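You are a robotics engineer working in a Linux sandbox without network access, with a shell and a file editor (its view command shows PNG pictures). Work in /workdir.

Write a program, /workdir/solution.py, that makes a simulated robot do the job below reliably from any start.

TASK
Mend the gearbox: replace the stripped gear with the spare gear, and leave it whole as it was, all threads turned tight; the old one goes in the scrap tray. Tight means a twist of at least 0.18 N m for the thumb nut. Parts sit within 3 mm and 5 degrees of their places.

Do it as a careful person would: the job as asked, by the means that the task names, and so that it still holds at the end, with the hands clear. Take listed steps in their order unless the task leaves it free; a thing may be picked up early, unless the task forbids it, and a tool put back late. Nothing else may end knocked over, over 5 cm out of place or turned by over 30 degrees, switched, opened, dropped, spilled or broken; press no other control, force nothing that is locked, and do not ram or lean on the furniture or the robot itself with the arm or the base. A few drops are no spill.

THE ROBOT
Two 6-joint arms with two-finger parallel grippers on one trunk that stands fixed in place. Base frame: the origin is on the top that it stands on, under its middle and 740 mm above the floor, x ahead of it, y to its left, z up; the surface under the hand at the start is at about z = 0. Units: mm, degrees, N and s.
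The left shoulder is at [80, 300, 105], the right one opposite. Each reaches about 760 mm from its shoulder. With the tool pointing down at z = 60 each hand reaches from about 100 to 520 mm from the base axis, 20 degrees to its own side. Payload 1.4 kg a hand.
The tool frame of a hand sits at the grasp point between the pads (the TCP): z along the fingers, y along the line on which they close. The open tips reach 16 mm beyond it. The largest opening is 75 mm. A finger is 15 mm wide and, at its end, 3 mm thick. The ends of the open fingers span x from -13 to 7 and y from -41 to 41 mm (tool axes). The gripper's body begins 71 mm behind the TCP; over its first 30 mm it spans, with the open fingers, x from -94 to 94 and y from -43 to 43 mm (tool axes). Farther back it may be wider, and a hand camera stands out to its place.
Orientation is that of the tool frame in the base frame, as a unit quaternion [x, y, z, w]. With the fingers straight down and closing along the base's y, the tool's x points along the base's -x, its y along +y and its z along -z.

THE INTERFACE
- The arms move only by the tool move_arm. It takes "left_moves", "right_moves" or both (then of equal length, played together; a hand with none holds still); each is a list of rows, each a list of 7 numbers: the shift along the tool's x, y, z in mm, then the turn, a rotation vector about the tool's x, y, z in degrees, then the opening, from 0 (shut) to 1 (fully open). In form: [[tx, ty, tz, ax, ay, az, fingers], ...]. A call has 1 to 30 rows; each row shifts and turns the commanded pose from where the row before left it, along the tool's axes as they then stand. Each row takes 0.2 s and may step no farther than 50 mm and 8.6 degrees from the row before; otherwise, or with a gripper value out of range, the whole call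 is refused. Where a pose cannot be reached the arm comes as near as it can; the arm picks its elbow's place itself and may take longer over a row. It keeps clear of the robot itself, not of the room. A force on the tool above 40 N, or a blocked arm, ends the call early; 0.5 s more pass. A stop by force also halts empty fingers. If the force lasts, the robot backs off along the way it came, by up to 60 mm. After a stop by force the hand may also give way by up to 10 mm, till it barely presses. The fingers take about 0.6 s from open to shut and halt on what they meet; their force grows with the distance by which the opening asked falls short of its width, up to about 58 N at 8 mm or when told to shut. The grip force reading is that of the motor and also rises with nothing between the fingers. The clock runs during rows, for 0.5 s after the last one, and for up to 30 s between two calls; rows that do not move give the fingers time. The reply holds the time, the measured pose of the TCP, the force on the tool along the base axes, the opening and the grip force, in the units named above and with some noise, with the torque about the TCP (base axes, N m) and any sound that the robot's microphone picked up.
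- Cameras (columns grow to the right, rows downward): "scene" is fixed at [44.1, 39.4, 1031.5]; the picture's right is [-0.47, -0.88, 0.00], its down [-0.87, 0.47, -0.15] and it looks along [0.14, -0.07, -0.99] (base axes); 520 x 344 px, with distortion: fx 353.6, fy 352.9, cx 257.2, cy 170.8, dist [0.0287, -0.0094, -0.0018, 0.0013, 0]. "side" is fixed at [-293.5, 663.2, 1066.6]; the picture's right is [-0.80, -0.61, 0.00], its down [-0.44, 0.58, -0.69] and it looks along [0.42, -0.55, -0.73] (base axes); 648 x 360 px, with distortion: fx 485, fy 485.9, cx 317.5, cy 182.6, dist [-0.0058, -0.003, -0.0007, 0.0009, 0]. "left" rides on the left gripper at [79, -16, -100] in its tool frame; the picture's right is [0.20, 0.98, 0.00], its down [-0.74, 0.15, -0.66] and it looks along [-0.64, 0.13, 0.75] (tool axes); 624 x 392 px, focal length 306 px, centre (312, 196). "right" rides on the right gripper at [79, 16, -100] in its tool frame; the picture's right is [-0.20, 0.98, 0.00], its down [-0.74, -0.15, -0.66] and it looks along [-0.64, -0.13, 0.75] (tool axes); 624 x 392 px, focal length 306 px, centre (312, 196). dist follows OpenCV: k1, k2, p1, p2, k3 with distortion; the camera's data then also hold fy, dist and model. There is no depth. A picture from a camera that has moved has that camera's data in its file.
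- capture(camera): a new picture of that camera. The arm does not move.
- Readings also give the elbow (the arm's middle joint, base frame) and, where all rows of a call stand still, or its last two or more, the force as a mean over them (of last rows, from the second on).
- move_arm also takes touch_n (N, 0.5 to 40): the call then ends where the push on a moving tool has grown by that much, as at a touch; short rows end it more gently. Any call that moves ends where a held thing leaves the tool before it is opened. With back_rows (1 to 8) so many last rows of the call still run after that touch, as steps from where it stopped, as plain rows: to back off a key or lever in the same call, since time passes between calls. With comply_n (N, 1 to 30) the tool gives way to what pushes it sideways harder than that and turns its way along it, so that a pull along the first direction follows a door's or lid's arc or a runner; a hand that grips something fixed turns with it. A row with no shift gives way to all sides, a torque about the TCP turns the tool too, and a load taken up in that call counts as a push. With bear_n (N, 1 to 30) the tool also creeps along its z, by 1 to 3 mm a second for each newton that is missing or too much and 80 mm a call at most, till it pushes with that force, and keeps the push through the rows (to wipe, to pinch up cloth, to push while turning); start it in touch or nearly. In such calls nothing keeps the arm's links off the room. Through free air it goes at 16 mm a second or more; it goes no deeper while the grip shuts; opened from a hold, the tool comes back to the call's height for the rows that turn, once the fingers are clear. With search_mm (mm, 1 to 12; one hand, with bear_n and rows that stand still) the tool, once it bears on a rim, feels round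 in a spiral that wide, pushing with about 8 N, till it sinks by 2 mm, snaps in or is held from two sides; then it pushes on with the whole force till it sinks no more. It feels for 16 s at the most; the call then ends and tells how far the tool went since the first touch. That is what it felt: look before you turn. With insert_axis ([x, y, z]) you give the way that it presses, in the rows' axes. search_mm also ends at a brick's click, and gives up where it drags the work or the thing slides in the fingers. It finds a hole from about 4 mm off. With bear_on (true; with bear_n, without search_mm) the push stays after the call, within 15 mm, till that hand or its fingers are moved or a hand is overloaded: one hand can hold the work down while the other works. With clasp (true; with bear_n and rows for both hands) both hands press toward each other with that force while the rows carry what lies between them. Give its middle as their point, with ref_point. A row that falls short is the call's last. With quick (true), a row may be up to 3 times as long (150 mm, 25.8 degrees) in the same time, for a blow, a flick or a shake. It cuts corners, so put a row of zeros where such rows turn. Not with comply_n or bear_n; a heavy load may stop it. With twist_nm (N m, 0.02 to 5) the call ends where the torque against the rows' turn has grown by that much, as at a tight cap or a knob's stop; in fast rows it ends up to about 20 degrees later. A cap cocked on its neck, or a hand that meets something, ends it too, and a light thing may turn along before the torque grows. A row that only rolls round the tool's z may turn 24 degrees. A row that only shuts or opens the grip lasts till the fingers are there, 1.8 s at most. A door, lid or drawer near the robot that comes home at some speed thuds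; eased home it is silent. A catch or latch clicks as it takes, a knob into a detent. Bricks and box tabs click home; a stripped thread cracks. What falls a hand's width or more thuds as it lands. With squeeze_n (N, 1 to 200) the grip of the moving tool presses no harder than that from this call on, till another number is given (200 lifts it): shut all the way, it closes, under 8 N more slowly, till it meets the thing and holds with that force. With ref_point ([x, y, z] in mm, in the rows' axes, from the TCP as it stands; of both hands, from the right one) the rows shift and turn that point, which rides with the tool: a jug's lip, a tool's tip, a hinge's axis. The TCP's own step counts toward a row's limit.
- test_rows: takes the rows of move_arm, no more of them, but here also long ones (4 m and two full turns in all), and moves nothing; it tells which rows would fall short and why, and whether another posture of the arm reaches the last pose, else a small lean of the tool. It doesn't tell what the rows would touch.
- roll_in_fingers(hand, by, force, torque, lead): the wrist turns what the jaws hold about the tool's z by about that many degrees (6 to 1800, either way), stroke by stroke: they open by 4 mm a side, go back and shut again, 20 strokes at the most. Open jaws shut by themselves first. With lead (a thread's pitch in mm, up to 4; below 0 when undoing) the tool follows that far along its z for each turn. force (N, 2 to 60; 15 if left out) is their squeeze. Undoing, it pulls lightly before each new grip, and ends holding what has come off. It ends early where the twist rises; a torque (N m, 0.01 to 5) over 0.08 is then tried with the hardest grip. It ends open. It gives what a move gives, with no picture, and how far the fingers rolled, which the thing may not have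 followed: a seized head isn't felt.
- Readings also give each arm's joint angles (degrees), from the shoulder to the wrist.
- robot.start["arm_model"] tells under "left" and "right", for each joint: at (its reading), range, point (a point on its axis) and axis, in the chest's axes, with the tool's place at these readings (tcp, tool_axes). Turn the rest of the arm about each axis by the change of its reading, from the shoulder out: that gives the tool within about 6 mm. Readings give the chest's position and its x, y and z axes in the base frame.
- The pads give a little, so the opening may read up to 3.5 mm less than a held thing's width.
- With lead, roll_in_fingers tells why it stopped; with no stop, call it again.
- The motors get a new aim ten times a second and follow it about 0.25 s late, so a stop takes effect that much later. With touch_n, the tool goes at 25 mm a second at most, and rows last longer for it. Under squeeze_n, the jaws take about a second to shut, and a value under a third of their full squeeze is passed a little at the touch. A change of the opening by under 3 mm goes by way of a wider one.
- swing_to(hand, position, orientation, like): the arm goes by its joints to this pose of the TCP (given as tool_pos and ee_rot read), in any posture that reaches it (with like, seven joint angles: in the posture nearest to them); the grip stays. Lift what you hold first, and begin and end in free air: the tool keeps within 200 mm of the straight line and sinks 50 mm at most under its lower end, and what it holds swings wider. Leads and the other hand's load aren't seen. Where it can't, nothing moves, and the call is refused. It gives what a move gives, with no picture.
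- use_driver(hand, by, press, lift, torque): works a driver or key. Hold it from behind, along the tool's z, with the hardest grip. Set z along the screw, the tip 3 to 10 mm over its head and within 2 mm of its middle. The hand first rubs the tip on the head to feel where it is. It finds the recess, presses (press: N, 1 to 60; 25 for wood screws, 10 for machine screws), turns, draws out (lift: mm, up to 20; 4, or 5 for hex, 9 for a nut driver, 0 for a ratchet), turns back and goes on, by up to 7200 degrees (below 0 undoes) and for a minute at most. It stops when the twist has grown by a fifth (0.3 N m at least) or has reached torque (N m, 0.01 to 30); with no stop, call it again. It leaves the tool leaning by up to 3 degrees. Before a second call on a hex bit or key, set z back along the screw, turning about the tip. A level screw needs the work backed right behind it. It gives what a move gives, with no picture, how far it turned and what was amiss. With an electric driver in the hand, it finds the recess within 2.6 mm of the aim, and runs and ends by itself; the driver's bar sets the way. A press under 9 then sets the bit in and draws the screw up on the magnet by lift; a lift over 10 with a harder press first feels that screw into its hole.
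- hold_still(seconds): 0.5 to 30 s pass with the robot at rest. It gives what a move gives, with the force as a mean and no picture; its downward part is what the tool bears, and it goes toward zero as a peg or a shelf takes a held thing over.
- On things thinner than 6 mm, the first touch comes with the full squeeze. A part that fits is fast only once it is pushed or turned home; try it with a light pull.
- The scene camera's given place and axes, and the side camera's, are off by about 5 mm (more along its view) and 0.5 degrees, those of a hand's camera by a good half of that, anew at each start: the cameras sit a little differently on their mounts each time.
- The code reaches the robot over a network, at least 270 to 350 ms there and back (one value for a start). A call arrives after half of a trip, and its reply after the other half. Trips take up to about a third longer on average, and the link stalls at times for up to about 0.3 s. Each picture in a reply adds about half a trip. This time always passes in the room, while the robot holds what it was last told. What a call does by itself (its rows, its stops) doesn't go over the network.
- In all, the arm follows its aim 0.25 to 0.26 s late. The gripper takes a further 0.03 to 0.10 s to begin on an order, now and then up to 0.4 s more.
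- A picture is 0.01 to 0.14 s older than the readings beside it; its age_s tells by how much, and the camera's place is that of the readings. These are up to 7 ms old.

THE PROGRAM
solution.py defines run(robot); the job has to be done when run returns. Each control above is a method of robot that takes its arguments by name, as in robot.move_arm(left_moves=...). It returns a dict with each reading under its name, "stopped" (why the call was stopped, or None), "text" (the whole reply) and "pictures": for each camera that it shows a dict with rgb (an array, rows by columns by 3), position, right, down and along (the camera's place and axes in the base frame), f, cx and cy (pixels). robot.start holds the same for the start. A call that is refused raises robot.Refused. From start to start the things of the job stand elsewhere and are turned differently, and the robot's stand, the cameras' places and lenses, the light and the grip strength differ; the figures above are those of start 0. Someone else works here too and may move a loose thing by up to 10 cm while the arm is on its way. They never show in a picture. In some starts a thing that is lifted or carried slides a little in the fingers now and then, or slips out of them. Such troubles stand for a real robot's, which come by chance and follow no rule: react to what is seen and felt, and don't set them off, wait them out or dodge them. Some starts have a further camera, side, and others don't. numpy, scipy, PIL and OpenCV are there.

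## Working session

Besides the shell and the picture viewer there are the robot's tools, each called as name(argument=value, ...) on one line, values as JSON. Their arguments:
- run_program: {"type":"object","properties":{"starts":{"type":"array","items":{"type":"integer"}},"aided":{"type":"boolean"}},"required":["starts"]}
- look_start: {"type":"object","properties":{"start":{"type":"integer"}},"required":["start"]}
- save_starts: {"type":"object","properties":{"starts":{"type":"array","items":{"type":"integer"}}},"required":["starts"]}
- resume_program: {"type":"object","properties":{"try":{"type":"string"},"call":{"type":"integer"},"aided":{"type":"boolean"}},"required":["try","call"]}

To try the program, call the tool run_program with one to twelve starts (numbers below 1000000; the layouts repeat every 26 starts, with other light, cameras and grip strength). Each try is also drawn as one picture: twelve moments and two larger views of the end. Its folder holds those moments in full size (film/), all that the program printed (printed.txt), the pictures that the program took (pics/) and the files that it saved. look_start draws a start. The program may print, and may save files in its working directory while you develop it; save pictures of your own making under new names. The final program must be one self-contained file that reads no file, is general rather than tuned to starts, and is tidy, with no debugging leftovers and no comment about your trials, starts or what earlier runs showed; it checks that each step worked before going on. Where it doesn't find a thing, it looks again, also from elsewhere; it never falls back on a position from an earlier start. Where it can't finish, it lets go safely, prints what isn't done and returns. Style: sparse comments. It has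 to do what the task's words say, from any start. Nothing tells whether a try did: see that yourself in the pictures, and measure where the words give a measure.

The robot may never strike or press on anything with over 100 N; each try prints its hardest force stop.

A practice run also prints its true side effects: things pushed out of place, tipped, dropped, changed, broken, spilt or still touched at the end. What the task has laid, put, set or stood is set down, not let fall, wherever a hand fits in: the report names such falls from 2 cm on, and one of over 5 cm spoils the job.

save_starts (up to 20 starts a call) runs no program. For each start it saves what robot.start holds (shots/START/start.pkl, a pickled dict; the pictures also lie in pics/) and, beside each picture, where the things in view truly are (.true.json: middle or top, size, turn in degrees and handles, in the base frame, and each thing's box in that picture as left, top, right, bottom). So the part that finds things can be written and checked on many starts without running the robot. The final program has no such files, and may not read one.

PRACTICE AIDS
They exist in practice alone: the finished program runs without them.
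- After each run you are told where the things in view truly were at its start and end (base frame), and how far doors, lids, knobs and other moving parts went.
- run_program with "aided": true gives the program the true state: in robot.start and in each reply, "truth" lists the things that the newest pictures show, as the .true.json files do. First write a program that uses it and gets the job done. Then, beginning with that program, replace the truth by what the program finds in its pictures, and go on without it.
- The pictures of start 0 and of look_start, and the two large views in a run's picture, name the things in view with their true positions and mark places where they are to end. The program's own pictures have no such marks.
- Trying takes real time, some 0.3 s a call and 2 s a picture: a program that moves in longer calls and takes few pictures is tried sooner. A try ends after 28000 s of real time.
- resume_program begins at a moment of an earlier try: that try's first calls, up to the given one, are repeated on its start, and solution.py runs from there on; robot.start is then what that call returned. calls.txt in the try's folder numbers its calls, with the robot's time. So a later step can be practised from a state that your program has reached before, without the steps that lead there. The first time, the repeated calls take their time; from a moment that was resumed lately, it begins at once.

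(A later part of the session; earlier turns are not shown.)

```bash
cd /workdir && sed -n 1,480p src/d_job.py
```

```text
# ---------------------------------------------------------------- the job

SQUEEZE = 45
STROKE, PITCH = 110, 1


class Thing:
    """From above it is a patch of some colour and size at a height. The fingers take it by a width at a height."""

    def __init__(self, name, model, patch, place=None, width=None, grip=None):
        self.name, self.model, self.patch, self.width, self.grip = name, model, patch, width, grip
        self.x, self.z = place or (0, 0)
        self.solids, self.pose, self.fitted, self.failed_grasps = model(), None, False, []
        self.points, self.middle = np.vstack([solid.corners for solid in self.solids]), self.solids[0].corners.mean(0)
        self.colours = [{BLUE: 'blue', BRASS: 'brass'}.get(solid.stuff, patch[0]) for solid in self.solids]

    def contains(self, points):
        return any(solid.contains(points) for solid in self.solids)

    def about_middle(self, x):
        return pose(self.middle) @ delta(np.array(x)) @ pose(-self.middle)


class Job:
    def __init__(self, robot):
        self.robot = robot
        self.hands = [Hand(robot, side) for side in ('left', 'right')]
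        self.cameras = [name for name in ('scene', 'side') if name in robot.start['pictures']]
        self.nuts = [Thing('thumb nut', nut_model, ('brass', 10, 28, 26), (x, NUT_SEAT), 25, 19.5) for x in STUDS]
        self.plate = Thing('bearing plate', plate_model, ('blue_and_brass', 3, 168, 31), (GEAR_SHAFT, PLATE_SEAT), 17.5, 20.5)
        self.old = Thing('stripped gear', gear_model, ('brown', 15, 49, 46), (GEAR_SHAFT, DECK), 17, 33.5)
        self.spare = Thing('spare gear', gear_model, ('white', 15, 49, 46), (GEAR_SHAFT, DECK), 17, 33.5)
        self.tray = Thing('scrap tray', tray_model, ('red', 20, 122, 102))
        self.things = [*self.nuts, self.plate, self.old, self.spare, self.tray]
        for part in (*self.nuts, self.plate, self.old):
            part.fitted = True
        self.hand = self.box = None
        self.bare = np.zeros(GRID.shape[:2], np.uint8)

    @property
    def idle(self):
        return self.hands[self.hand is self.hands[0]]

    # ------------------------------------------------------------ seeing

    def home(self, part):
        return self.box @ pose([part.x, 0, part.z])

    def gearbox(self):
        return frame_model() + [s for part in self.things if part.fitted for s in part.model(part.x, part.z)]

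    def loose(self, but=None):
        if self.hand and self.hand.held and not self.hand.held.fitted:
            self.hand.held.pose = self.hand.tool @ self.hand.hold
        return [thing for thing in self.things if not thing.fitted and thing.pose is not None and thing is not but]

    def scene(self, view, but=None):
        things = [(t.solids, t.pose) for t in self.loose(but) if not (t is self.tray and but is self.old)]
        return [(solids, inv(view.place) @ T) for solids, T in things + [(self.gearbox(), self.box)] * bool(but)]

    def overviews(self, pictures=None):
        """The fixed cameras' views; what they show of the bare table is kept."""
        views = []
        for name in self.cameras:
            view = View((pictures or self.robot.capture(camera=name)['pictures'])[name])
            view.table = view.table_tint()
            if name == 'scene':
                self.bare |= cv2.morphologyEx(view.plan('bare', 0), cv2.MORPH_OPEN, np.ones((3, 3), np.uint8))
            views.append(view)
        return views

    def over_gearbox(self, points, margin):
        return (np.abs((points[..., :2] - self.box[:2, 3]) @ self.box[:2, :2]) < np.array([86, 32]) + margin).all(-1)

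    def relief(self, but=None, wary=False):
        """For each cell of the GRID, how high things stand there. What was not seen to be low rises steeply, or is tall."""
        low = cv2.morphologyEx(self.bare, cv2.MORPH_CLOSE, np.ones((5, 5), np.uint8)) | self.over_gearbox(GRID, 45)
        depth = cv2.distanceTransform(np.pad(1 - low[1:-1, 1:-1], 1, constant_values=1), cv2.DIST_L2, 5) * GRID_STEP
        own_base = norm(GRID - self.hand.base, axis=2) < REST_RADIUS
        relief = np.float32((depth > 0) * (250 if wary else np.where(own_base, 15, 10 + 2 * depth)))
        for solids, T in [(self.gearbox(), self.box), *((thing.solids, thing.pose) for thing in self.loose(but))]:
            for X in (apply(T, solid.corners) for solid in solids):
                layer, hull = np.zeros_like(relief), cv2.convexHull(np.int32(cells(X)[::-1]).T)
                cv2.drawContours(layer, [hull], 0, X[:, 2].max(), 3 if solids is self.tray.solids else cv2.FILLED)
                relief = np.maximum(relief, layer)
        return relief

    def room(self, but=None, wary=True):
        """For each of the LEVELS and each cell, how far it is sideways to the nearest thing."""
        relief = self.relief(but, wary)
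        return np.array([cv2.distanceTransform(np.uint8(relief <= max(z - 4, 0)), cv2.DIST_L2, 5) for z in LEVELS]) * GRID_STEP

    def spot_gearbox(self, view, close=False):
        tries = [np.array([x, 0., 0, 0, 0, turn]) for x in (0, -25, 25) for turn in (0, -7, 7)][:9 if close else 1]
        sigma, reach = ([25, 25, 5, 2, 2, 8], 44) if close else ([15, 15, .1, .01, .01, 5], 8)
        for patch in view.patches('blue_and_brass', 55, 186, 80, .6 if close else .25):
            fits = [(view.fit(self.gearbox(), lambda x: inv(view.place) @ T @ delta(x), sigma, reach, tries=tries), T)
                    for T in (patch, patch @ spin(180))]
            match, T = max(fits, key=lambda fit: fit[0].count)
            if match.share > .45 and match.count > 100:
                T = T @ delta(match.x)
                return pose([*T[:2, 3], 0]) @ spin(bearing(T[:2, 0]))
        return None

    def candidates(self, thing, *views):
        """Where patches in the views suggest that the thing lies, the likeliest places first."""
        found, known = [], [(t.solids, t.pose) for t in self.loose(thing) if t.patch == thing.patch]
        for view in views:
            scene = [(solids, inv(view.place) @ T) for solids, T in [(self.gearbox(), self.box), *known]]
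            for T in view.patches(*thing.patch):
                pixel = view.pixels(inv(view.place), raised(T, thing.patch[1])[None, :3, 3])
                new = np.isinf(view.cast(scene, pixel)[0][0]) and all(norm(gap(T, E)[:2]) > 25 for E in found)
                if new and norm(T[:2, 3] - self.hand.base) < (720 if thing is self.tray else 560):
                    found.append(T)
        found.sort(key=lambda T: norm(T[:2, 3] - (self.box if thing.pose is None else thing.pose)[:2, 3]))
        if thing is self.plate:
            return [T @ spin(turn) @ pose([thing.x, 0, 0]) for T in found for turn in (0, 180)]
        return found

    def survey(self):
        views = self.overviews(self.robot.start['pictures'])
        for hand in self.hands:
            hand.rest()
        views = self.overviews() + views
        self.box = next((T for T in map(self.spot_gearbox, views) if T is not None), None)
        for hand in self.hands:
            if self.box is None:
                hand.check_camera()
                for azimuth in (0, 25, 50):
                    if self.box is None:
                        hand.travel(hand.around(220, -azimuth * hand.outward))
                        self.box = self.spot_gearbox(hand.look(), close=True)
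                hand.rest()
        if self.box is None:
            raise Trouble('the gearbox was not found')
        self.hand = min(self.hands, key=lambda hand: norm(hand.base - self.box[:2, 3]))
        self.calibrate()
        views = sorted(views + self.overviews(), key=lambda view: view.place[2, 2])
        for thing in (self.tray, self.spare):
            thing.pose = next(iter(self.candidates(thing, *views)), None)
            if thing.pose is None or thing is self.spare:
                self.find(thing)
            self.bare |= norm(GRID - thing.pose[:2, 3], axis=2) < .75 * thing.patch[2] + 10

    def fit_gearbox(self, view, box, wide):
        T, mount = self.hand.tool, self.hand.mount

        def place(x):
            return inv(T @ delta(x) @ mount) @ box
        if wide:
            tries = [np.array([0., 0, z, 0, 0, turn]) for z in (0, -8, 8) for turn in (0, -4, 4)]
            return view.fit(self.gearbox(), place, [10, 10, 10, 4, 4, 4], 44, self.scene(view), tries)
        return view.fit(self.gearbox(), place, [3, 3, 3, .6, .6, .6], 10, self.scene(view))

    def sight(self):
        """Take a picture and learn from the gearbox in it where the hand truly is."""
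        hand = self.hand
        view = hand.look()
        if hand.sightings or self.idle.sightings:
            match = self.fit_gearbox(view, self.box, False) or self.fit_gearbox(view, self.box, True)
        else:
            both = [(self.fit_gearbox(view, box, True), box) for box in (self.box, self.box @ spin(180))]
            match, self.box = max(both, key=lambda fit: fit[0].count)
        if match:
            hand.learn(hand.tool @ delta(match.x), match.information)
            view.place = hand.tool @ hand.mount
        return view, match

    def calibrate(self):
        hand, seen = self.hand, 0
        hand.check_camera()
        for x, heading in ((0, 0), (50, -80), (-50, 80), (0, 35), (0, -35), (30, 0)):
            point = apply(self.box, [x, 0, 0])[:2]
            hand.travel(hand.around(min(norm(point - hand.base), 470), hand.azimuth(point), heading))
            seen += bool(self.sight()[1])
            if seen == 3:
                return
        raise Trouble('the gearbox was not recognised from close by')

    def match(self, thing, T, view, sigma, reach):
        fit = view.fit_gear if thing.model is gear_model else lambda *given: view.fit(thing.solids, *given)
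        round_ = thing not in (self.plate, self.tray)
        sigma = [*sigma[:5], .01 if round_ else sigma[5]]
        match = fit(lambda x: inv(view.place) @ T @ delta(x), sigma, reach, self.scene(view, thing))
        if thing is self.tray:
            match.enough = .5
        return match

    def measure(self, thing, view, sigma, reach, places=None, least=0):
        """Correct the thing's pose by the view, starting from the best of these places."""
        fits = [(self.match(thing, T, view, sigma, reach), T) for T in ([thing.pose] if places is None else places)]
        fits = [fit for fit in fits if fit[0].count >= least]
        match, T = max(fits, key=lambda fit: bool(fit[0]) * fit[0].count, default=(Match(None), None))
        if match:
            thing.pose = T @ delta(match.x)
        return match

    def recognise(self, thing, view, guess):
        """Whether the thing lies flat near the guess, or elsewhere in the view; its pose is then measured."""
        level = pose(apply(guess, thing.middle)) @ spin(bearing(guess[:2, 0])) @ pose(-thing.middle)
        before = thing.pose
        if not self.measure(thing, view, [8, 8, 4, .3, .3, 4], 20, [level, *self.candidates(thing, view)[:4]], 28):
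            return False
        if self.inverted(thing, view):
            thing.pose = before if thing is self.plate else thing.pose @ thing.about_middle([0, 0, 0, 180, 0, 0])
            return thing is not self.plate
        return True

    def inverted(self, thing, view):
        """Whether the plate is blue in its bushes' place, a nut's collar shows as a ring, or a gear's pinion as teeth."""
        top = thing.points[:, 2].max()
        if thing is self.plate:
            return view.weigh([view.evidence('blue', [])] * 3, thing.solids[1:], inv(view.place) @ thing.pose) > 50
        if thing.model is nut_model:
            return np.abs(np.diff(view.rings(thing.pose, np.arange(5.5, 10), top), axis=0)).mean() > .037
        return thing.model is gear_model and norm(np.fft.rfft(view.rings(thing.pose, (10, 11), top).mean(0))[13:16]) > 2.5

    def layers(self, part, view):
        evidence = {colour: view.evidence(colour, self.scene(view, part)) for colour in part.colours}
        return [evidence[colour] for colour in part.colours] + [2 * view.darkness()]

    def strays(self, part, *views):
        """Places, on the gearbox or on what was bare table, where the views show the part's colours and nothing known."""
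        allowed, places = self.bare | self.over_gearbox(GRID, 60), []
        length, width = part.patch[2:]
        for view in views:
            pixels = view.pixels(inv(view.place), np.dstack([GRID, np.full(allowed.shape, 12)]))
            plan = np.uint8(sample(np.max(self.layers(part, view)[:-1], 0), pixels) > .5)
            count, labels = cv2.connectedComponents(cv2.morphologyEx(plan, cv2.MORPH_OPEN, disc(6)))
            for blob in (GRID[labels == label] for label in range(1, count)):
                point = blob.mean(0)
                sized = 4 * width < len(blob) * GRID_STEP ** 2 < 4 * length * width and np.ptp(blob, axis=0).max() < 2.5 * length
                if sized and allowed[cells(blob)].mean() > .5 and all(norm(point - T[:2, 3]) > 30 for T in places):
                    places.append(pose([*point, 0]))
        return sorted(places, key=lambda T: norm(T[:2, 3] - (self.box if part.pose is None else part.pose)[:2, 3]))

    def make_out(self, part, point):
        """Find a part that lies anyhow from its silhouettes in three views."""
        hand, views = self.hand, []
        for heading in (-80, 0, 80):
            self.hover(point, heading)
            views.append(hand.look())
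        layers = [self.layers(part, view) for view in views]
        X = np.mgrid[-72:73:4, -72:73:4, 6:110:6].reshape(3, -1).T + [*point, 0]
        votes = sum(sample(cv2.blur(np.max(own[:-1], 0), (part.patch[3],) * 2), view.pixels(inv(view.place), X))
                    for view, own in zip(views, layers))

        def score(T):
            return np.mean([view.weigh(own, part.solids, inv(view.place) @ T) for view, own in zip(views, layers)])
        tilts, moves = (0, 45, 90, 135, 180), np.diag([1, 1, 1, 4, 4, 0])[:5]
        if part is self.plate:
            tilts, moves = (0, 120, 180, -120), np.diag([3, 1, 1, 4, 1, 1])
        fits = [(0, pose(X[votes.argmax()], rot([0, 0, yaw]) @ rot([tilt, 0, 0])) @ pose(-part.middle))
                for tilt in tilts for yaw in range(0, 360, 30)]
        for step, keep in ((4, 24), (2, 12), (1, 6), (.5, 1)):
            steps = [part.about_middle(step * move) for move in moves]
            fits = sorted((climb(score, T, steps) for _, T in fits), key=lambda fit: -fit[0])[:keep]
        area, T = fits[0]
        if area < 200 or self.relief(part)[cells(apply(T, part.middle))] > 105:
            return False
        part.pose = raised(T, max(0, -apply(T, part.points)[:, 2].min()))
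        return True

    def track(self, part, view):
        """Correct the part's place across the line of sight, by its silhouette."""
        layers, eye = self.layers(part, view), apply(inv(part.pose), view.place[:3, 3])
        across, before = np.linalg.svd([eye - part.middle])[2][1:], part.pose
        for step in (6, 3, 1.5, .7):
            area, part.pose = climb(lambda T: view.weigh(layers, part.solids, inv(view.place) @ T), part.pose,
                                    [pose(step * way) for way in across])
        return area > 80 and norm(gap(before, part.pose)) < 16

    def guesses(self, thing):
        """Where to look for a thing, the likeliest places first."""
        hand = self.hand
        if thing.pose is not None:
            yield thing.pose
        for stand_aside in (hand.rest, lambda: hand.travel(hand.upright(raised(self.box, TRAVEL_HEIGHT)[:3, 3], 0))):
            stand_aside()
            views = self.overviews()
            places = self.candidates(thing, *views)[:3] + ([] if thing is self.tray else self.strays(thing, *views)[:3])
            yield from (T for T in places if norm(T[:2, 3] - hand.base) < (720 if thing is self.tray else 560))
        room = self.room(thing)[0]
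        for azimuth in range(-60, 121, 30):
            for radius in (170, 300):
                point = hand.around(radius, -azimuth * hand.outward)[:2, 3]
                if room[cells(point)] > 25 and norm(point) > 160:
                    yield pose([*point, 0])

    def hover(self, point, heading):
        """Bring the open hand over the point, or as far toward it as nothing tall is in the way."""
        hand, relief = self.hand, self.relief()
        radius, azimuth = np.clip(norm(point - hand.base) - 15, REST_RADIUS, 480), hand.azimuth(point)
        blocked = [r - 20 for r in np.arange(260, radius, 10) if relief[cells(hand.around(r, azimuth)[:3, 3])] > 105]
        with suppress(OutOfReach):
            hand.travel(hand.around(min([radius, *blocked]), azimuth, heading), opening=0 if hand.held else 1)

    def find(self, thing):
        """Bring the hand over a loose thing and measure its pose. Returns whether it was seen to stand as it should."""
        hand, tried = self.hand, []
        for guess, turn in zip(self.guesses(thing), cycle((0, 0, 40, -40))):
            point, heading = guess[:2, 3], 0
            if norm(point - hand.base) < 380:
                heading = np.clip(turn + (0 if thing is self.tray else self.roomiest(point, thing)[0]), -100, 100)
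            self.hover(point, heading)
            view = hand.look()
            if self.recognise(thing, view, guess):
                return slant(thing.pose) < 90
            for point in [] if thing is self.tray else [T[:2, 3] for T in self.strays(thing, view)[:2]]:
                if norm(point - hand.base) < 540 and sum(norm(point - other) < 30 for other in tried) < 2:
                    tried.append(point)
                    if self.make_out(thing, point):
                        flat = abs(thing.pose[2, 2]) > .85 and self.recognise(thing, hand.look(), thing.pose)
                        return flat and slant(thing.pose) < 90
        raise OutOfReach(f'the {thing.name} was not found')

    def check_hold(self, view):
        """Measure how the part sits in the fingers."""
        hand, part = self.hand, self.hand.held
        part.pose = hand.tool @ hand.hold
        match = self.measure(part, view, [2, 2, 2, 1.5, 1.5, 3], 10) or self.measure(part, view, [5, 5, 5, 8, 8, 8], 26)
        if match:
            hand.hold = inv(hand.tool) @ part.pose
        return match

    def on_pin(self, part):
        """Look whether the part is on its pins; its pose is then measured."""
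        hand, last = self.hand, part.pose
        part.fitted, part.pose = False, self.home(part)
        for turn in (0, 30):
            hand.travel(hand.upright(apply(self.box, [.8 * part.x, 0, 135]), self.crosswise + turn), opening=1)
            view, seen = self.sight()
            places = [raised(self.home(part), height) for height in (0, 5)]
            if seen and self.measure(part, view, [.5, .5, 3, 1, 1, .5], 6, places):
                if norm(gap(self.home(part), part.pose)[:2]) < 2.5:
                    part.fitted = True
                    return True
        part.pose = last
        return False

    def seated(self, part):
        return part.pose[2, 3] < part.z + 1.5

    def leave_seated(self, part):
        self.let_go()
        self.hand.move(raised(self.hand.tool, 30), step=10)
        return self.on_pin(part) and self.seated(part)

    # ------------------------------------------------------------ taking and leaving

    def yaw(self, T):
        return bearing(T[:2, 0]) - self.hand.azimuth(T[:3, 3])

    @property
    def crosswise(self):
        """The heading at which the camera looks across the gearbox."""
        return wrap(self.yaw(self.box) + 90, 180)

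    def misgrip(self):
        """How far the hand would be turned from crosswise, and tilted, were the held part in its place."""
        T = self.over_place(STUD_TOP, self.crosswise)
        return wrap(self.hand.heading(T) - self.crosswise), slant(T @ DOWN)

    def clearances(self, room, T, points):
        X = apply(T, points)
        return room[(np.clip(np.searchsorted(LEVELS, X[:, 2], 'right') - 1, 0, None), *cells(X))]

    def fits(self, room, T, points):
        """Whether these points of the tool are clear at T; those far from the fingertips are less sure and need more room."""
        return (self.clearances(room, T, points) > 2 + np.clip(-points[:, 2] / 10, 0, 8)).all()

    def crowding(self, room, T, points):
        """From 0, where these points of the tool have room to spare at T, to more than 1, where they meet something."""
        near = np.clip(1 - self.clearances(room, T, points) / 25, 0, 1) ** 2
        wrist = apply(T, [0, 0, -140])[:2]
        return near.max() + near.mean() + max(0, 1 - norm(wrist) / 130)

    def roomiest(self, point, but):
        """Headings, by how well the hand, low over this point, keeps clear of what stands about."""
        room, points = self.room(but), hand_points(40)
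        return sorted(range(-105, 106, 15), key=lambda heading: abs(heading) / 2000
                      + self.crowding(room, self.hand.upright(np.r_[point, 20], heading), points))

    def laying(self, part, hold, width):
        """The tilt nearest to upright at which the part can be set down, and the tool's way for it in the frame of its place.

        A long part is stood on its far end and swung down; it turns between the pads."""
        tool, points = inv(hold), hand_points(width + 15)
        lean, axis = slant(tool @ DOWN), np.cross(tool[:3, 2], [0, 0, -1])
        axis /= norm(axis) + 1e-9

        def tipped(tilt):
            R = rot(axis * tilt)
            foot = part.points[(part.points @ R[2]).argmin()]
            return pose([*foot[:2], 0] - R @ foot, R) @ tool
        tilt = next((t for t in np.arange(max(0, lean - 80), lean, 3) if apply(tipped(t), points)[:, 2].min() > -1), lean)
        way = [tipped(tilt)]
        if apply(way[0], PAD)[2] > 60:
            for share in np.linspace(.1, 1, 10):
                R = rot(axis * (tilt + share ** 2 * (lean - tilt - 15))) @ tool[:3, :3]
                way.append(pose(apply(tipped(tilt + share * (3 - tilt)), PAD), R) @ pose(-PAD))
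        return tilt, way

    def free_spot(self):
        """A place for the held part with room round it, on a short way to its seat."""
        hand, part = self.hand, self.hand.held
        tilt, way = self.laying(part, hand.hold, hand.span)
        room, home, tool = self.room(part), apply(self.home(part), part.points[::4]), way[-1]
        points = apply(inv(tool), np.vstack([part.points, *(apply(E, hand_points(hand.span + 15)) for E in way[::10])]))

        def cost(T):
            shift = apply(T, part.points[::4]) - home if part is self.plate else (T - self.home(part))[:3, 3]
            over = self.over_gearbox(home + np.linspace(0, 1, 16)[:, None, None] * shift, 12).any(1).mean()
            outward = circle(1, hand.azimuth(T[:3, 3]))[0] @ (T @ way[0])[:2, 2]
            posture = 400 * abs(outward) if tilt > 20 else abs(hand.heading(T @ tool)) / 5
            return norm(shift[..., :2], axis=-1).max() * (1 + 3 * over) + 600 * self.crowding(room, T @ tool, points) + posture

        spots = GRID[::8, ::8].reshape(-1, 2)
        spots = spots[(np.abs(norm(spots - hand.base, axis=1) - 275) < 95) & (room[0][cells(spots)] > 30)]
        spots = spots[np.argsort(norm(spots - self.home(part)[:2, 3], axis=1))[:250]]
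        options = [pose([*spot, 0]) @ spin(hand.azimuth(spot) + heading + 90 - bearing(tool[:2, 1]))
                   for spot in spots for heading in range(-90, 91, 18)]
        options = (T for T in sorted(options, key=cost)[::2]
                   if self.crowding(room, T @ tool, points) < .7 and all(hand.attains(T @ E) for E in way[::5]))
        for T in islice(options, 20):
            if all(hand.reaches(T @ E) for E in way[::10]):
                return T
        raise Trouble(f'there is no room on the table for the {part.name}')

    def grasp_pose(self, part, T, heading, lean=0):
        hand = self.hand
        if part is hand.held:
            yaw = bearing((hand.upright(T[:3, 3], heading) @ hand.hold)[:2, 0])
            return pose(T[:3, 3]) @ spin(yaw) @ inv(hand.hold)
        return hand.upright(T[:3, 3] + [0, 0, part.grip - 9], heading) @ pose(R=rot([0, lean, 0])) @ pose([-1.5, 0, -9])

    def carry(self, T):
        """Take the held part to T: low over the table and by the shortest way across the gearbox, in case it slips."""
        hand = self.hand
        relief = np.clip(cv2.dilate(self.relief(hand.held), disc(28)), TRAY_RIM, 105)
        part = apply(hand.hold, hand.held.points)
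        points = np.vstack([part, hand_points(hand.width)])

        def skim(E):
            X = apply(E, points)
            return raised(E, (relief[cells(X)] + 10 - X[:, 2]).max())

        def risk(way):
            falls = [E[2, 3] + 300 * self.over_gearbox(apply(E, part), 8).any() for E in way]
            unreachable = not all(REST_RADIUS < norm(E[:2, 3] - hand.base) and abs(hand.heading(E)) < 112 for E in way[1:-1])
            return sum(fall * norm(gap(A, B)) for fall, A, B in zip(falls, way, way[1:])) + 1e6 * unreachable

        ways = [hand.route(hand.tool, T)]
        for end, other, order in ((hand.tool, T, 1), (T, hand.tool, -1)):
            if self.over_gearbox(end[:3, 3], 12):
                for direction in circle(8, bearing(self.box[:2, 0])):
                    leg = [pose([*(distance * direction), 0]) @ end for distance in range(0, 130, 20)]
                    leg = leg[:1 + sum(skim(E)[2, 3] > skim(leg[-1])[2, 3] + 5 for E in leg)]
                    ways.append((leg[:-1] + hand.route(leg[-1], other))[::order])
        way = min(([skim(E) for E in way] for way in ways), key=risk)
        way = [skim(hand.stance(skim(E))[0]) for E in swivel(hand.tool, way[0]) + way + swivel(T, way[-1])[::-1]]
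        heights = maximum_filter1d([E[2, 3] for E in way], 3)
        hand.follow([*(raised(E, height - E[2, 3]) for E, height in zip(way, heights)), T], step=25)

    def height(self):
        return (self.hand.tool @ self.hand.hold)[2, 3]

    def close_on(self, part, width=None):
        hand = self.hand
        hand.span = width or part.width
        hand.grip(0, squeeze_n=SQUEEZE)
        if abs(hand.width - hand.span + 1) > min(3.5, hand.span / 2):
            hand.grip(hand.span + 15)
            raise Trouble(f'no grip on the {part.name}')
        hand.held, hand.hold, part.failed_grasps = part, inv(hand.tool) @ part.pose, []

    def let_go(self):
        hand = self.hand
```

```bash
cd /workdir && sed -n 481,947p src/d_job.py
```

```text
        part, hand.held = hand.held, None
        part.pose = hand.tool @ hand.hold
        hand.grip(hand.span + 15)

    def lower(self, T, limit):
        """Go down from T till the held part stands on something, but no more than limit."""
        hand, top = self.hand, T[2, 3]
        while hand.tool[2, 3] > top - limit:
            before = hand.tool[2, 3]
            hand.move(raised(T, before - top - 7), step=2.5)
            if hand.tool[2, 3] > before - 1.5:
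                hand.move(raised(T, hand.tool[2, 3] - top - 2))
                return
        raise Trouble(f'there is nothing under the {hand.held.name} to set it on')

    def park(self):
        hand, part = self.hand, self.hand.held
        for _ in range(3):
            place = self.free_spot()
            tilt, way = self.laying(part, hand.hold, hand.span)
            self.carry(raised(place @ way[0], 34))
            if not tilt and self.check_hold(hand.look()):
                way = self.laying(part, hand.hold, hand.span)[1]
            if way[1:]:
                hand.move(*[raised(place @ E, 14) for E in way], step=12, turn=5)
                hand.hold = inv(way[-1])
            self.lower(raised(place @ way[-1], 14), 45)
            if hand.tool[2, 3] < way[-1][2, 3] + 10:
                self.let_go()
                back = hand.tool @ pose([0, 0, -20])
                hand.go_toward(back, raised(back, 15))
                if not tilt:
                    self.recognise(part, hand.look(), part.pose)
                return
            self.bare[norm(GRID - place[:2, 3], axis=2) < 40] = 0
        raise Trouble(f'the {part.name} could not be set down')

    def approach(self, part):
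        """The best heading and lean at which the arm gets to a part that stands upright, or None."""
        hand, headings = self.hand, self.roomiest(part.pose[:2, 3], part)
        room, points = self.room(part, wary=False), hand_points(part.width + 15)
        if part is self.plate:
            usual = self.crosswise + self.yaw(part.pose) - self.yaw(self.box)
            headings += [heading for heading in wrap(usual + np.array([0, 180])) if abs(heading) < 105]
            headings.sort(key=lambda heading: abs(wrap(heading - usual, 180)) + abs(wrap(heading - usual)) / 6)
        for lean, heading in product((0, 15, -15, 30, -30), headings):
            T = self.grasp_pose(part, part.pose, heading, lean)
            with suppress(OutOfReach):
                if self.clearances(room, hand.stance(T)[0], points).min() > 3 and hand.reaches(T):
                    return heading, lean
        return None

    def take_up(self, part, way):
        hand, T = self.hand, self.grasp_pose(part, part.pose, *way)
        part.failed_grasps.append(T)
        hand.travel(raised(T, 50), opening=(part.width + 15) / 75)
        for height, tolerance in ((20, 1), (0, .6), (0, .6)):
            view = hand.look()
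            if not any(self.measure(part, view, [4, 4, 3, tilt, tilt, 3], 14) for tilt in (.3, 6)):
                raise Trouble(f'the {part.name} is no longer where it was seen')
            T = self.grasp_pose(part, part.pose, *way)
            hand.settle(raised(T, height), tolerance)
        self.close_on(part)
        hand.move(raised(T, 25), step=8)
        self.check_hold(hand.look())

    def any_grasp(self, part):
        """For a part that lies anyhow: the tool's pose in its frame, the hold that results, and the width; or None."""
        hand, room, options = self.hand, self.room(part, wary=False), []
        grasps = [grasp for solid in part.solids for grasp in solid.grasps()]
        for (jaws, width), roll, skew, lift in product(grasps, range(0, 360, 10), (0, -20, 20), (0, 3, 6)):
            square, wide = raised(part.pose @ jaws @ pose(R=rot([0, roll, 0])), lift), hand_points(width + 15)
            T = square @ pose(R=rot([skew, 0, 0])) @ pose(-PAD)
            if slant(T @ DOWN) > 55 or (apply(T, wide)[:, 2] < np.clip(-wide[:, 2] / 6, 1, 12)).any():
                continue
            tool, hold = inv(part.pose) @ T, pose(PAD) @ inv(square) @ part.pose
            fingers = np.vstack([apply(tool, wide), apply(inv(hold), hand_points(width + 5))])
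            fingers = fingers[norm(fingers - jaws[:3, 3], axis=1) < 50]
            pads = [apply(tool, [PAD + [0, k * (width / 2 - 1.5), z] for z in range(-10, 5, 2)]) for k in (1, -1)]
            if self.fits(room, T, wide) and all(map(part.contains, pads)) and not part.contains(fingers):
                cost = max(10, self.laying(part, hold, width)[0]) + lift ** 2 + abs(skew) + slant(T @ DOWN) / 8 - width / 5
                cost += 250 * self.crowding(room, T, wide) ** 3 + 50 * max(0, -T[2, 0])
                cost += 30 * sum(norm(gap(T, failed)[3:]) < 40 for failed in part.failed_grasps)
                options.append((cost, tool, hold, width))
        options = (option[1:] for option in sorted(options, key=lambda option: option[0])
                   if all(hand.attains(raised(part.pose @ option[1], height)) for height in (0, 60)))
        return next((grasp for grasp in islice(options, 25) if hand.reaches(part.pose @ grasp[0])), None)

    def any_shove(self, part):
        """The tool's way for pushing a part out of a corner with the shut fingers."""
        hand, room, points, options = self.hand, self.room(part, wary=False), hand_points(0), []
        X, middle = apply(part.pose, part.points), apply(part.pose, part.middle)
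        leans = [np.eye(3)] + [rot([*(lean * axis), 0]) for lean in (20, 35) for axis in circle(8, bearing(self.box[:2, 0]))]
        for (x, y), aside, height in product(circle(24, bearing(part.pose[:2, 0])), (0, -7, 7), (7, 10)):
            ahead, tip = np.array([x, y, 0]), np.r_[middle[:2] + [-y * aside, x * aside], height]
            freedom = [self.clearances(room, pose(distance * ahead), X).clip(0, 30).mean() for distance in (0, 25, 50, 70)]
            in_line = X[(np.abs(np.cross(X - tip, ahead)[:, 2]) < 6) & (X[:, 2] > height + 2)]
            gain = np.mean(freedom[1:]) - freedom[0]
            if gain < 1 or not len(in_line):
                continue
            tip += ahead * (((in_line - tip) @ ahead).min() - 12)
            for lean, heading in product(leans, range(-90, 91, 30)):
                R = lean @ hand.upright(tip, heading)[:3, :3]
                way = [pose(tip + distance * ahead, R) @ pose([0, 0, -14]) for distance in range(0, 81, 20)]
                if all(self.fits(room, T, points) for T in way) and not part.contains(apply(inv(part.pose) @ way[0], points)):
                    crowding = max(self.crowding(room, T, points) for T in way)
                    options.append((250 * crowding ** 3 + slant(way[0] @ DOWN) / 4 + abs(aside) + height - 3 * gain, way))
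        ways = (way for _, way in sorted(options, key=lambda option: option[0]) if all(map(hand.attains, way)))
        for way in islice(ways, 15):
            if all(map(hand.reaches, way[::4])):
                return way
        raise OutOfReach(f'the {part.name} lies where the fingers do not get at it')

    def shove(self, part):
        hand, way = self.hand, self.any_shove(part)
        hand.travel(raised(way[0], 115), opening=0)
        hand.move(raised(way[0], 25))
        self.sight()
        hand.settle(raised(way[0], 12), 2, 4)
        hand.move(*way, step=5, touch_n=14)
        hand.go_toward(nudged(hand.tool, np.r_[gap(way[1], way[0])[:3] / 2, 0, 0, 0]), raised(hand.tool, 40))
        part.pose = nudged(part.pose, gap(way[1], way[-1]))

    def rescue(self, part):
        """Take a part that has fallen over or into a tight place, and set it down in the open, nearer to upright."""
        hand, back, grasp = self.hand, pose([0, 0, -22]), self.any_grasp(part)
        if grasp is None:
            return self.shove(part)
        tool, hold, width = grasp
        part.failed_grasps.append(part.pose @ tool)
        hand.travel(raised(part.pose @ tool @ back, 110), opening=(width + 15) / 75)
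        hand.move(raised(part.pose @ tool @ back, 10))
        for _ in range(2):
            hand.settle(part.pose @ tool @ back, 1.5, 4)
            if not self.track(part, hand.look()):
                raise Trouble(f'the {part.name} is no longer where it was seen')
        if not hand.correct(part.pose @ tool, step=4, touch_n=10):
            hand.settle(part.pose @ tool, 1.2, 3)
        self.close_on(part, width)
        hand.hold = hand.hold @ tool @ hold
        hand.move(raised(hand.tool, 25), step=8)
        self.park()

    def set_right(self, part):
        """See that a loose part stands on the table where the fingers get at it. Returns the approach."""
        for _ in range(7):
            way = self.find(part) and part.pose[2, 3] < 20 and len(part.failed_grasps) % 3 < 2 and self.approach(part)
            if way:
                return way
            self.rescue(part)
        raise Trouble(f'the {part.name} could not be set upright')

    def fetch(self, part):
        """Take up a loose part; if the grip is of no use for fitting it, set it down elsewhere and take it anew."""
        for _ in range(3):
            self.take_up(part, self.set_right(part))
            turn, tilt = self.misgrip()
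            if part is self.old or abs(turn) < 35 and tilt < 8:
                return
            self.park()
        raise Trouble(f'there is no good grip on the {part.name}')

    def take_out(self, part):
        hand = self.hand
        T = self.grasp_pose(part, part.pose, self.crosswise)
        hand.travel(raised(T, 22), opening=(part.width + 13) / 75)
        self.sight()
        hand.settle(raised(T, 12), 1)
        hand.settle(T, .6)
        self.sight()
        hand.settle(T, .6)
        self.close_on(part)
        lift = STUD_TOP + 10 - part.pose[2, 3]
        hand.move(*[raised(T, height) for height in np.linspace(0, lift, int(lift / 4))[1:]], step=3)
        if self.height() < STUD_TOP + 1:
            hand.move(T, step=3)
            raise Trouble(f'the {part.name} sticks')
        part.fitted = False
        self.check_hold(self.sight()[0])

    def pick(self, part):
        if not part.fitted:
            self.fetch(part)
        elif part in self.nuts:
            self.unscrew(part)
        else:
            self.take_out(part)

    # ------------------------------------------------------------ the thumb nuts

    def stroke(self, nut, first, last, press=0, **options):
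        """Swing the hand round the nut from one heading to another; a nut that is held follows its thread."""
        hand = self.hand
        lead = PITCH / 360 if hand.held else 0
        way = [self.grasp_pose(nut, raised(nut.pose, lead * (heading - first) - press), heading)
               for heading in np.linspace(first, last, int(abs(last - first) / 17) + 2)[1:]]
        stopped = hand.move(*way, turn=20, quick=True, **options)
        reached = hand.heading(hand.tool) if stopped else last
        nut.pose = raised(nut.pose, max(lead * (reached - first), NUT_SEAT - nut.pose[2, 3]))
        return reached, stopped

    def grip_nut(self, nut, heading):
        hand = self.hand
        hand.travel(raised(self.grasp_pose(nut, nut.pose, heading), 20), opening=(nut.width + 16) / 75)
        self.sight()
        hand.settle(raised(self.grasp_pose(nut, nut.pose, heading), 12), 2.5)
        self.close_round(nut, heading)

    def close_round(self, nut, heading):
        if self.hand.settle(self.grasp_pose(nut, nut.pose, heading), 1.2) > 3.5:
            raise Trouble('the fingers do not get round the thumb nut')
        self.close_on(nut)

    def regrip(self, nut, first, last):
        hand = self.hand
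        hand.held = None
        hand.move(self.grasp_pose(nut, nut.pose, first))
        hand.grip(nut.width + 16)
        self.stroke(nut, first, last, press=-1)
        self.close_round(nut, last)

    def pull_off(self, nut, heading):
        for pull, rise in ((11, 4.5), (18, 9)):
            self.hand.move(self.grasp_pose(nut, raised(nut.pose, pull), heading), step=6)
            if self.height() < nut.pose[2, 3] + rise:
                return False
        nut.fitted = False
        return True

    def unscrew(self, nut):
        """At the end of its thread the nut stops turning and has to be pulled off."""
        self.grip_nut(nut, -STROKE)
        for _ in range(16):
            near_end = nut.pose[2, 3] > NUT_SEAT + 3
            heading, _ = self.stroke(nut, -STROKE, STROKE, **(dict(twist_nm=.2) if near_end else {}))
            if near_end and self.pull_off(nut, heading):
                return
            self.regrip(nut, heading, -STROKE)
        raise Trouble('a thumb nut does not come off')

    def tighten(self, nut, start):
        """Turn on in small steps with the full grip. The twist that is read includes the wrist's friction."""
        hand, twists = self.hand, np.zeros(0)
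        hand.grip(0, squeeze_n=200)
        for heading in np.arange(start - 3, max(start - 52, -STROKE - 5), -3):
            hand.move(self.grasp_pose(nut, nut.pose, heading))
            twists = np.r_[twists, hand.reading('wrist_torque')[2]]
            if twists[-1] > .7 or (twists > .3).sum() > 6 and (twists > .45).sum() > 1:
                return True
        return False

    def screw(self, nut, heading):
        hand = self.hand
        for _ in range(16):
            press = 2 if nut.pose[2, 3] > NUT_SEAT + 4 else 0
            heading, stopped = self.stroke(nut, heading, -STROKE, press, twist_nm=.25)
            if stopped and self.tighten(nut, heading):
                hand.move(self.grasp_pose(nut, nut.pose, hand.heading(hand.tool)))
                return
            self.regrip(nut, hand.heading(hand.tool), STROKE)
            heading = STROKE
        raise Trouble('a thumb nut does not get tight')

    # ------------------------------------------------------------ fitting

    def over_place(self, height, heading, offset=(0, 0)):
        part = self.hand.held
        goal = self.box @ pose([part.x + offset[0], offset[1], height])
        return goal @ inv(self.hand.hold) if part is self.plate else self.grasp_pose(part, goal, heading)

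    def thread_on(self, top, depth, heading):
        """Bring the held part down till its pins, whose tops are at this height, are that deep in its holes."""
        hand, part = self.hand, self.hand.held
        holes = [[x - part.x, 0, 0] for x in STUDS] if part is self.plate else [[0, 0, 0]]
        self.carry(self.over_place(top + 12, heading))
        for offset in [(0, 0), (0, 0), *(1.3 * circle(5))]:
            for clear in (12, 8):
                self.check_hold(self.sight()[0])
                hand.settle(self.over_place(top + clear, heading, offset), .8, 4, points=apply(hand.hold, holes))
            if not self.check_hold(self.sight()[0]):
                raise Trouble(f'the {part.name} was not recognised in the fingers')
            for _ in range(14):
                height = self.height()
                if height < top - depth:
                    part.pose, part.fitted = raised(self.home(part), height - part.z), True
                    return
                off = hand.miss(self.over_place(height, heading, offset), apply(hand.hold, holes))
                step = .6 if height > top and height - top < 3 * off else 2.2
                hand.correct(self.over_place(height - min(step, 7 - hand.strain()), heading, offset), step=2)
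            hand.move(self.over_place(top + 12, heading), step=4)
        raise Trouble(f'the {part.name} does not go onto its pins')

    def push(self, heading):
        """Lower the held part toward its seat till it gets there or meets something."""
        seat = self.hand.held.z
        while True:
            before = self.height()
            self.hand.move(self.over_place(max(before - 8, seat - 5), heading), step=2.5)
            if self.height() < seat + 1 or self.height() > before - 1.5:
                return self.height() < seat + 1.5

    def mesh(self, heading):
        """Twist the gear to and fro under a light push till it has sunk into the teeth on both sides."""
        turn = first_mesh = 0
        for following in (5, 10, 15, 8, 0, -5, -10, -15, -22, -12, 0, 12, 22, 10, 0):
            if self.push(heading + turn):
                break
            if self.height() > DECK + 7.2:
                first_mesh = following
            turn = following
            self.hand.move(self.over_place(self.height() - 6, heading + turn), turn=1.5)
        self.hand.move(self.over_place(DECK - 3, heading + first_mesh), turn=2)

    # ------------------------------------------------------------ the steps

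    def remove(self, part):
        if part.fitted:
            self.pick(part)
            self.park()
        else:
            self.set_right(part)

    def over_tray(self, height):
        """The pose at which the held part is this high over the tray's middle."""
        hand, middle = self.hand, self.tray.pose[:3, 3]
        T = hand.stance(hand.upright(middle + [0, 0, hand.held.grip + height], 0))[0]
        T[:2, 3] += middle[:2] - apply(T @ hand.hold, [0, 0, 13])[:2]
        return T

    def in_tray(self):
        plan = self.hand.look().plan('brown', 18)
        inside = (np.abs(apply(inv(self.tray.pose), np.dstack([GRID, plan]))[..., :2]) < [60, 50]).all(2)
        return (plan & inside).sum() * GRID_STEP ** 2 > 500

    def scrap(self, gear):
        self.idle.rest(beside=self.tray.pose[:2, 3])
        self.find(self.tray)
        if gear.fitted or not self.in_tray():
            self.pick(gear)
            self.lay_in_tray()
        self.hand.draw_in()
        self.idle.rest()

    def lay_in_tray(self):
        hand = self.hand
        for _ in range(3):
            self.carry(self.over_tray(45))
            if self.measure(self.tray, hand.look(), [6, 6, 4, .3, .3, 4], 20):
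                break
            self.find(self.tray)
        else:
            raise Trouble('the scrap tray is no longer where it was seen')
        T = self.over_tray(24)
        hand.move(raised(T, 21), T)
        self.lower(T, 40)
        if self.height() > self.tray.pose[2, 3] + 22:
            hand.move(raised(T, 40))
            raise Trouble('the stripped gear does not go down into the tray')
        self.let_go()
        hand.move(raised(hand.tool, 60))
        if not self.in_tray():
            raise Trouble('the stripped gear is not in the tray')

    def install(self, part):
        hand, heading = self.hand, self.crosswise
        if part.fitted and self.seated(part):
            return
        self.pick(part)
        if part is self.plate:
            self.thread_on(STUD_TOP, 3, heading)
            self.push(heading)
        else:
            self.thread_on(SHAFT_TOP, 4, heading)
            self.mesh(heading)
        if not self.leave_seated(part):
            raise Trouble(f'the {part.name} is not down on its seat')

    def fasten(self, nut):
        if nut.fitted:
            heading = STROKE
            self.grip_nut(nut, heading)
        else:
            heading = self.crosswise
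            self.fetch(nut)
            self.thread_on(STUD_TOP, 1.5, heading)
        self.screw(nut, heading)
        if not self.leave_seated(nut):
            if nut.fitted:
                self.unscrew(nut)
            raise Trouble('a thumb nut got tight above its seat')

    def recover(self, part):
        """Get the hand empty and clear, and find out whether the part is on the gearbox."""
        hand = self.hand
        if hand.held and hand.held.fitted:
            self.let_go()
        if hand.held:
            self.park()
        else:
            hand.grip(part.width + 15)
            hand.go_toward(raised(hand.tool, 25))
            self.on_pin(part)

    def bring_over(self, part):
        """Have the other arm take a loose part and set it down near the gearbox."""
        self.hand.rest()
        self.hand = self.idle
        try:
            if len(self.hand.sightings) < 3:
                self.calibrate()
            self.take_up(part, self.set_right(part))
            self.park()
        finally:
            self.withdraw()
            self.hand = self.idle

    def attempt(self, step, part, tries=9):
        out_of_reach = 0
        for count in range(tries):
            try:
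                if count:
                    self.recover(part)
                if out_of_reach > 1 and not part.fitted:
                    out_of_reach = 0
                    self.bring_over(part)
                return step(part)
            except Trouble as trouble:
                out_of_reach += isinstance(trouble, OutOfReach)
                print(f'{trouble}; {"trying again" if count < tries - 1 else "giving up"}')
        raise Trouble(f'the {part.name} could not be handled')

    def mend(self):
        steps = [(self.remove, nut, 'take off a thumb nut') for nut in self.nuts]
        steps += [(self.remove, self.plate, 'lift off the bearing plate'), (self.scrap, self.old, 'scrap the stripped gear'),
                  (self.install, self.spare, 'fit the spare gear'), (self.install, self.plate, 'put the bearing plate back')]
        steps += [(self.fasten, nut, 'tighten a thumb nut') for nut in self.nuts[::-1]]
        try:
            self.survey()
            for part in self.things:
                if part.fitted:
                    part.pose = self.home(part)
            while steps:
                self.attempt(*steps[0][:2])
                steps.pop(0)
        except Trouble as trouble:
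            print(f'Stopped: {trouble}. Not done: {", ".join(step[2] for step in steps)}.')
        if self.hand:
            self.withdraw()

    def withdraw(self):
        hand = self.hand
        with suppress(Trouble):
            if hand.held:
                self.recover(hand.held)
        with suppress(Trouble):
            if hand.held:
                self.lower(hand.tool, 160)
        try:
            if hand.held:
                self.let_go()
            hand.rest()
        except Trouble as trouble:
            print(f'The hand could not be withdrawn: {trouble}.')


def run(robot):
    Job(robot).mend()
```

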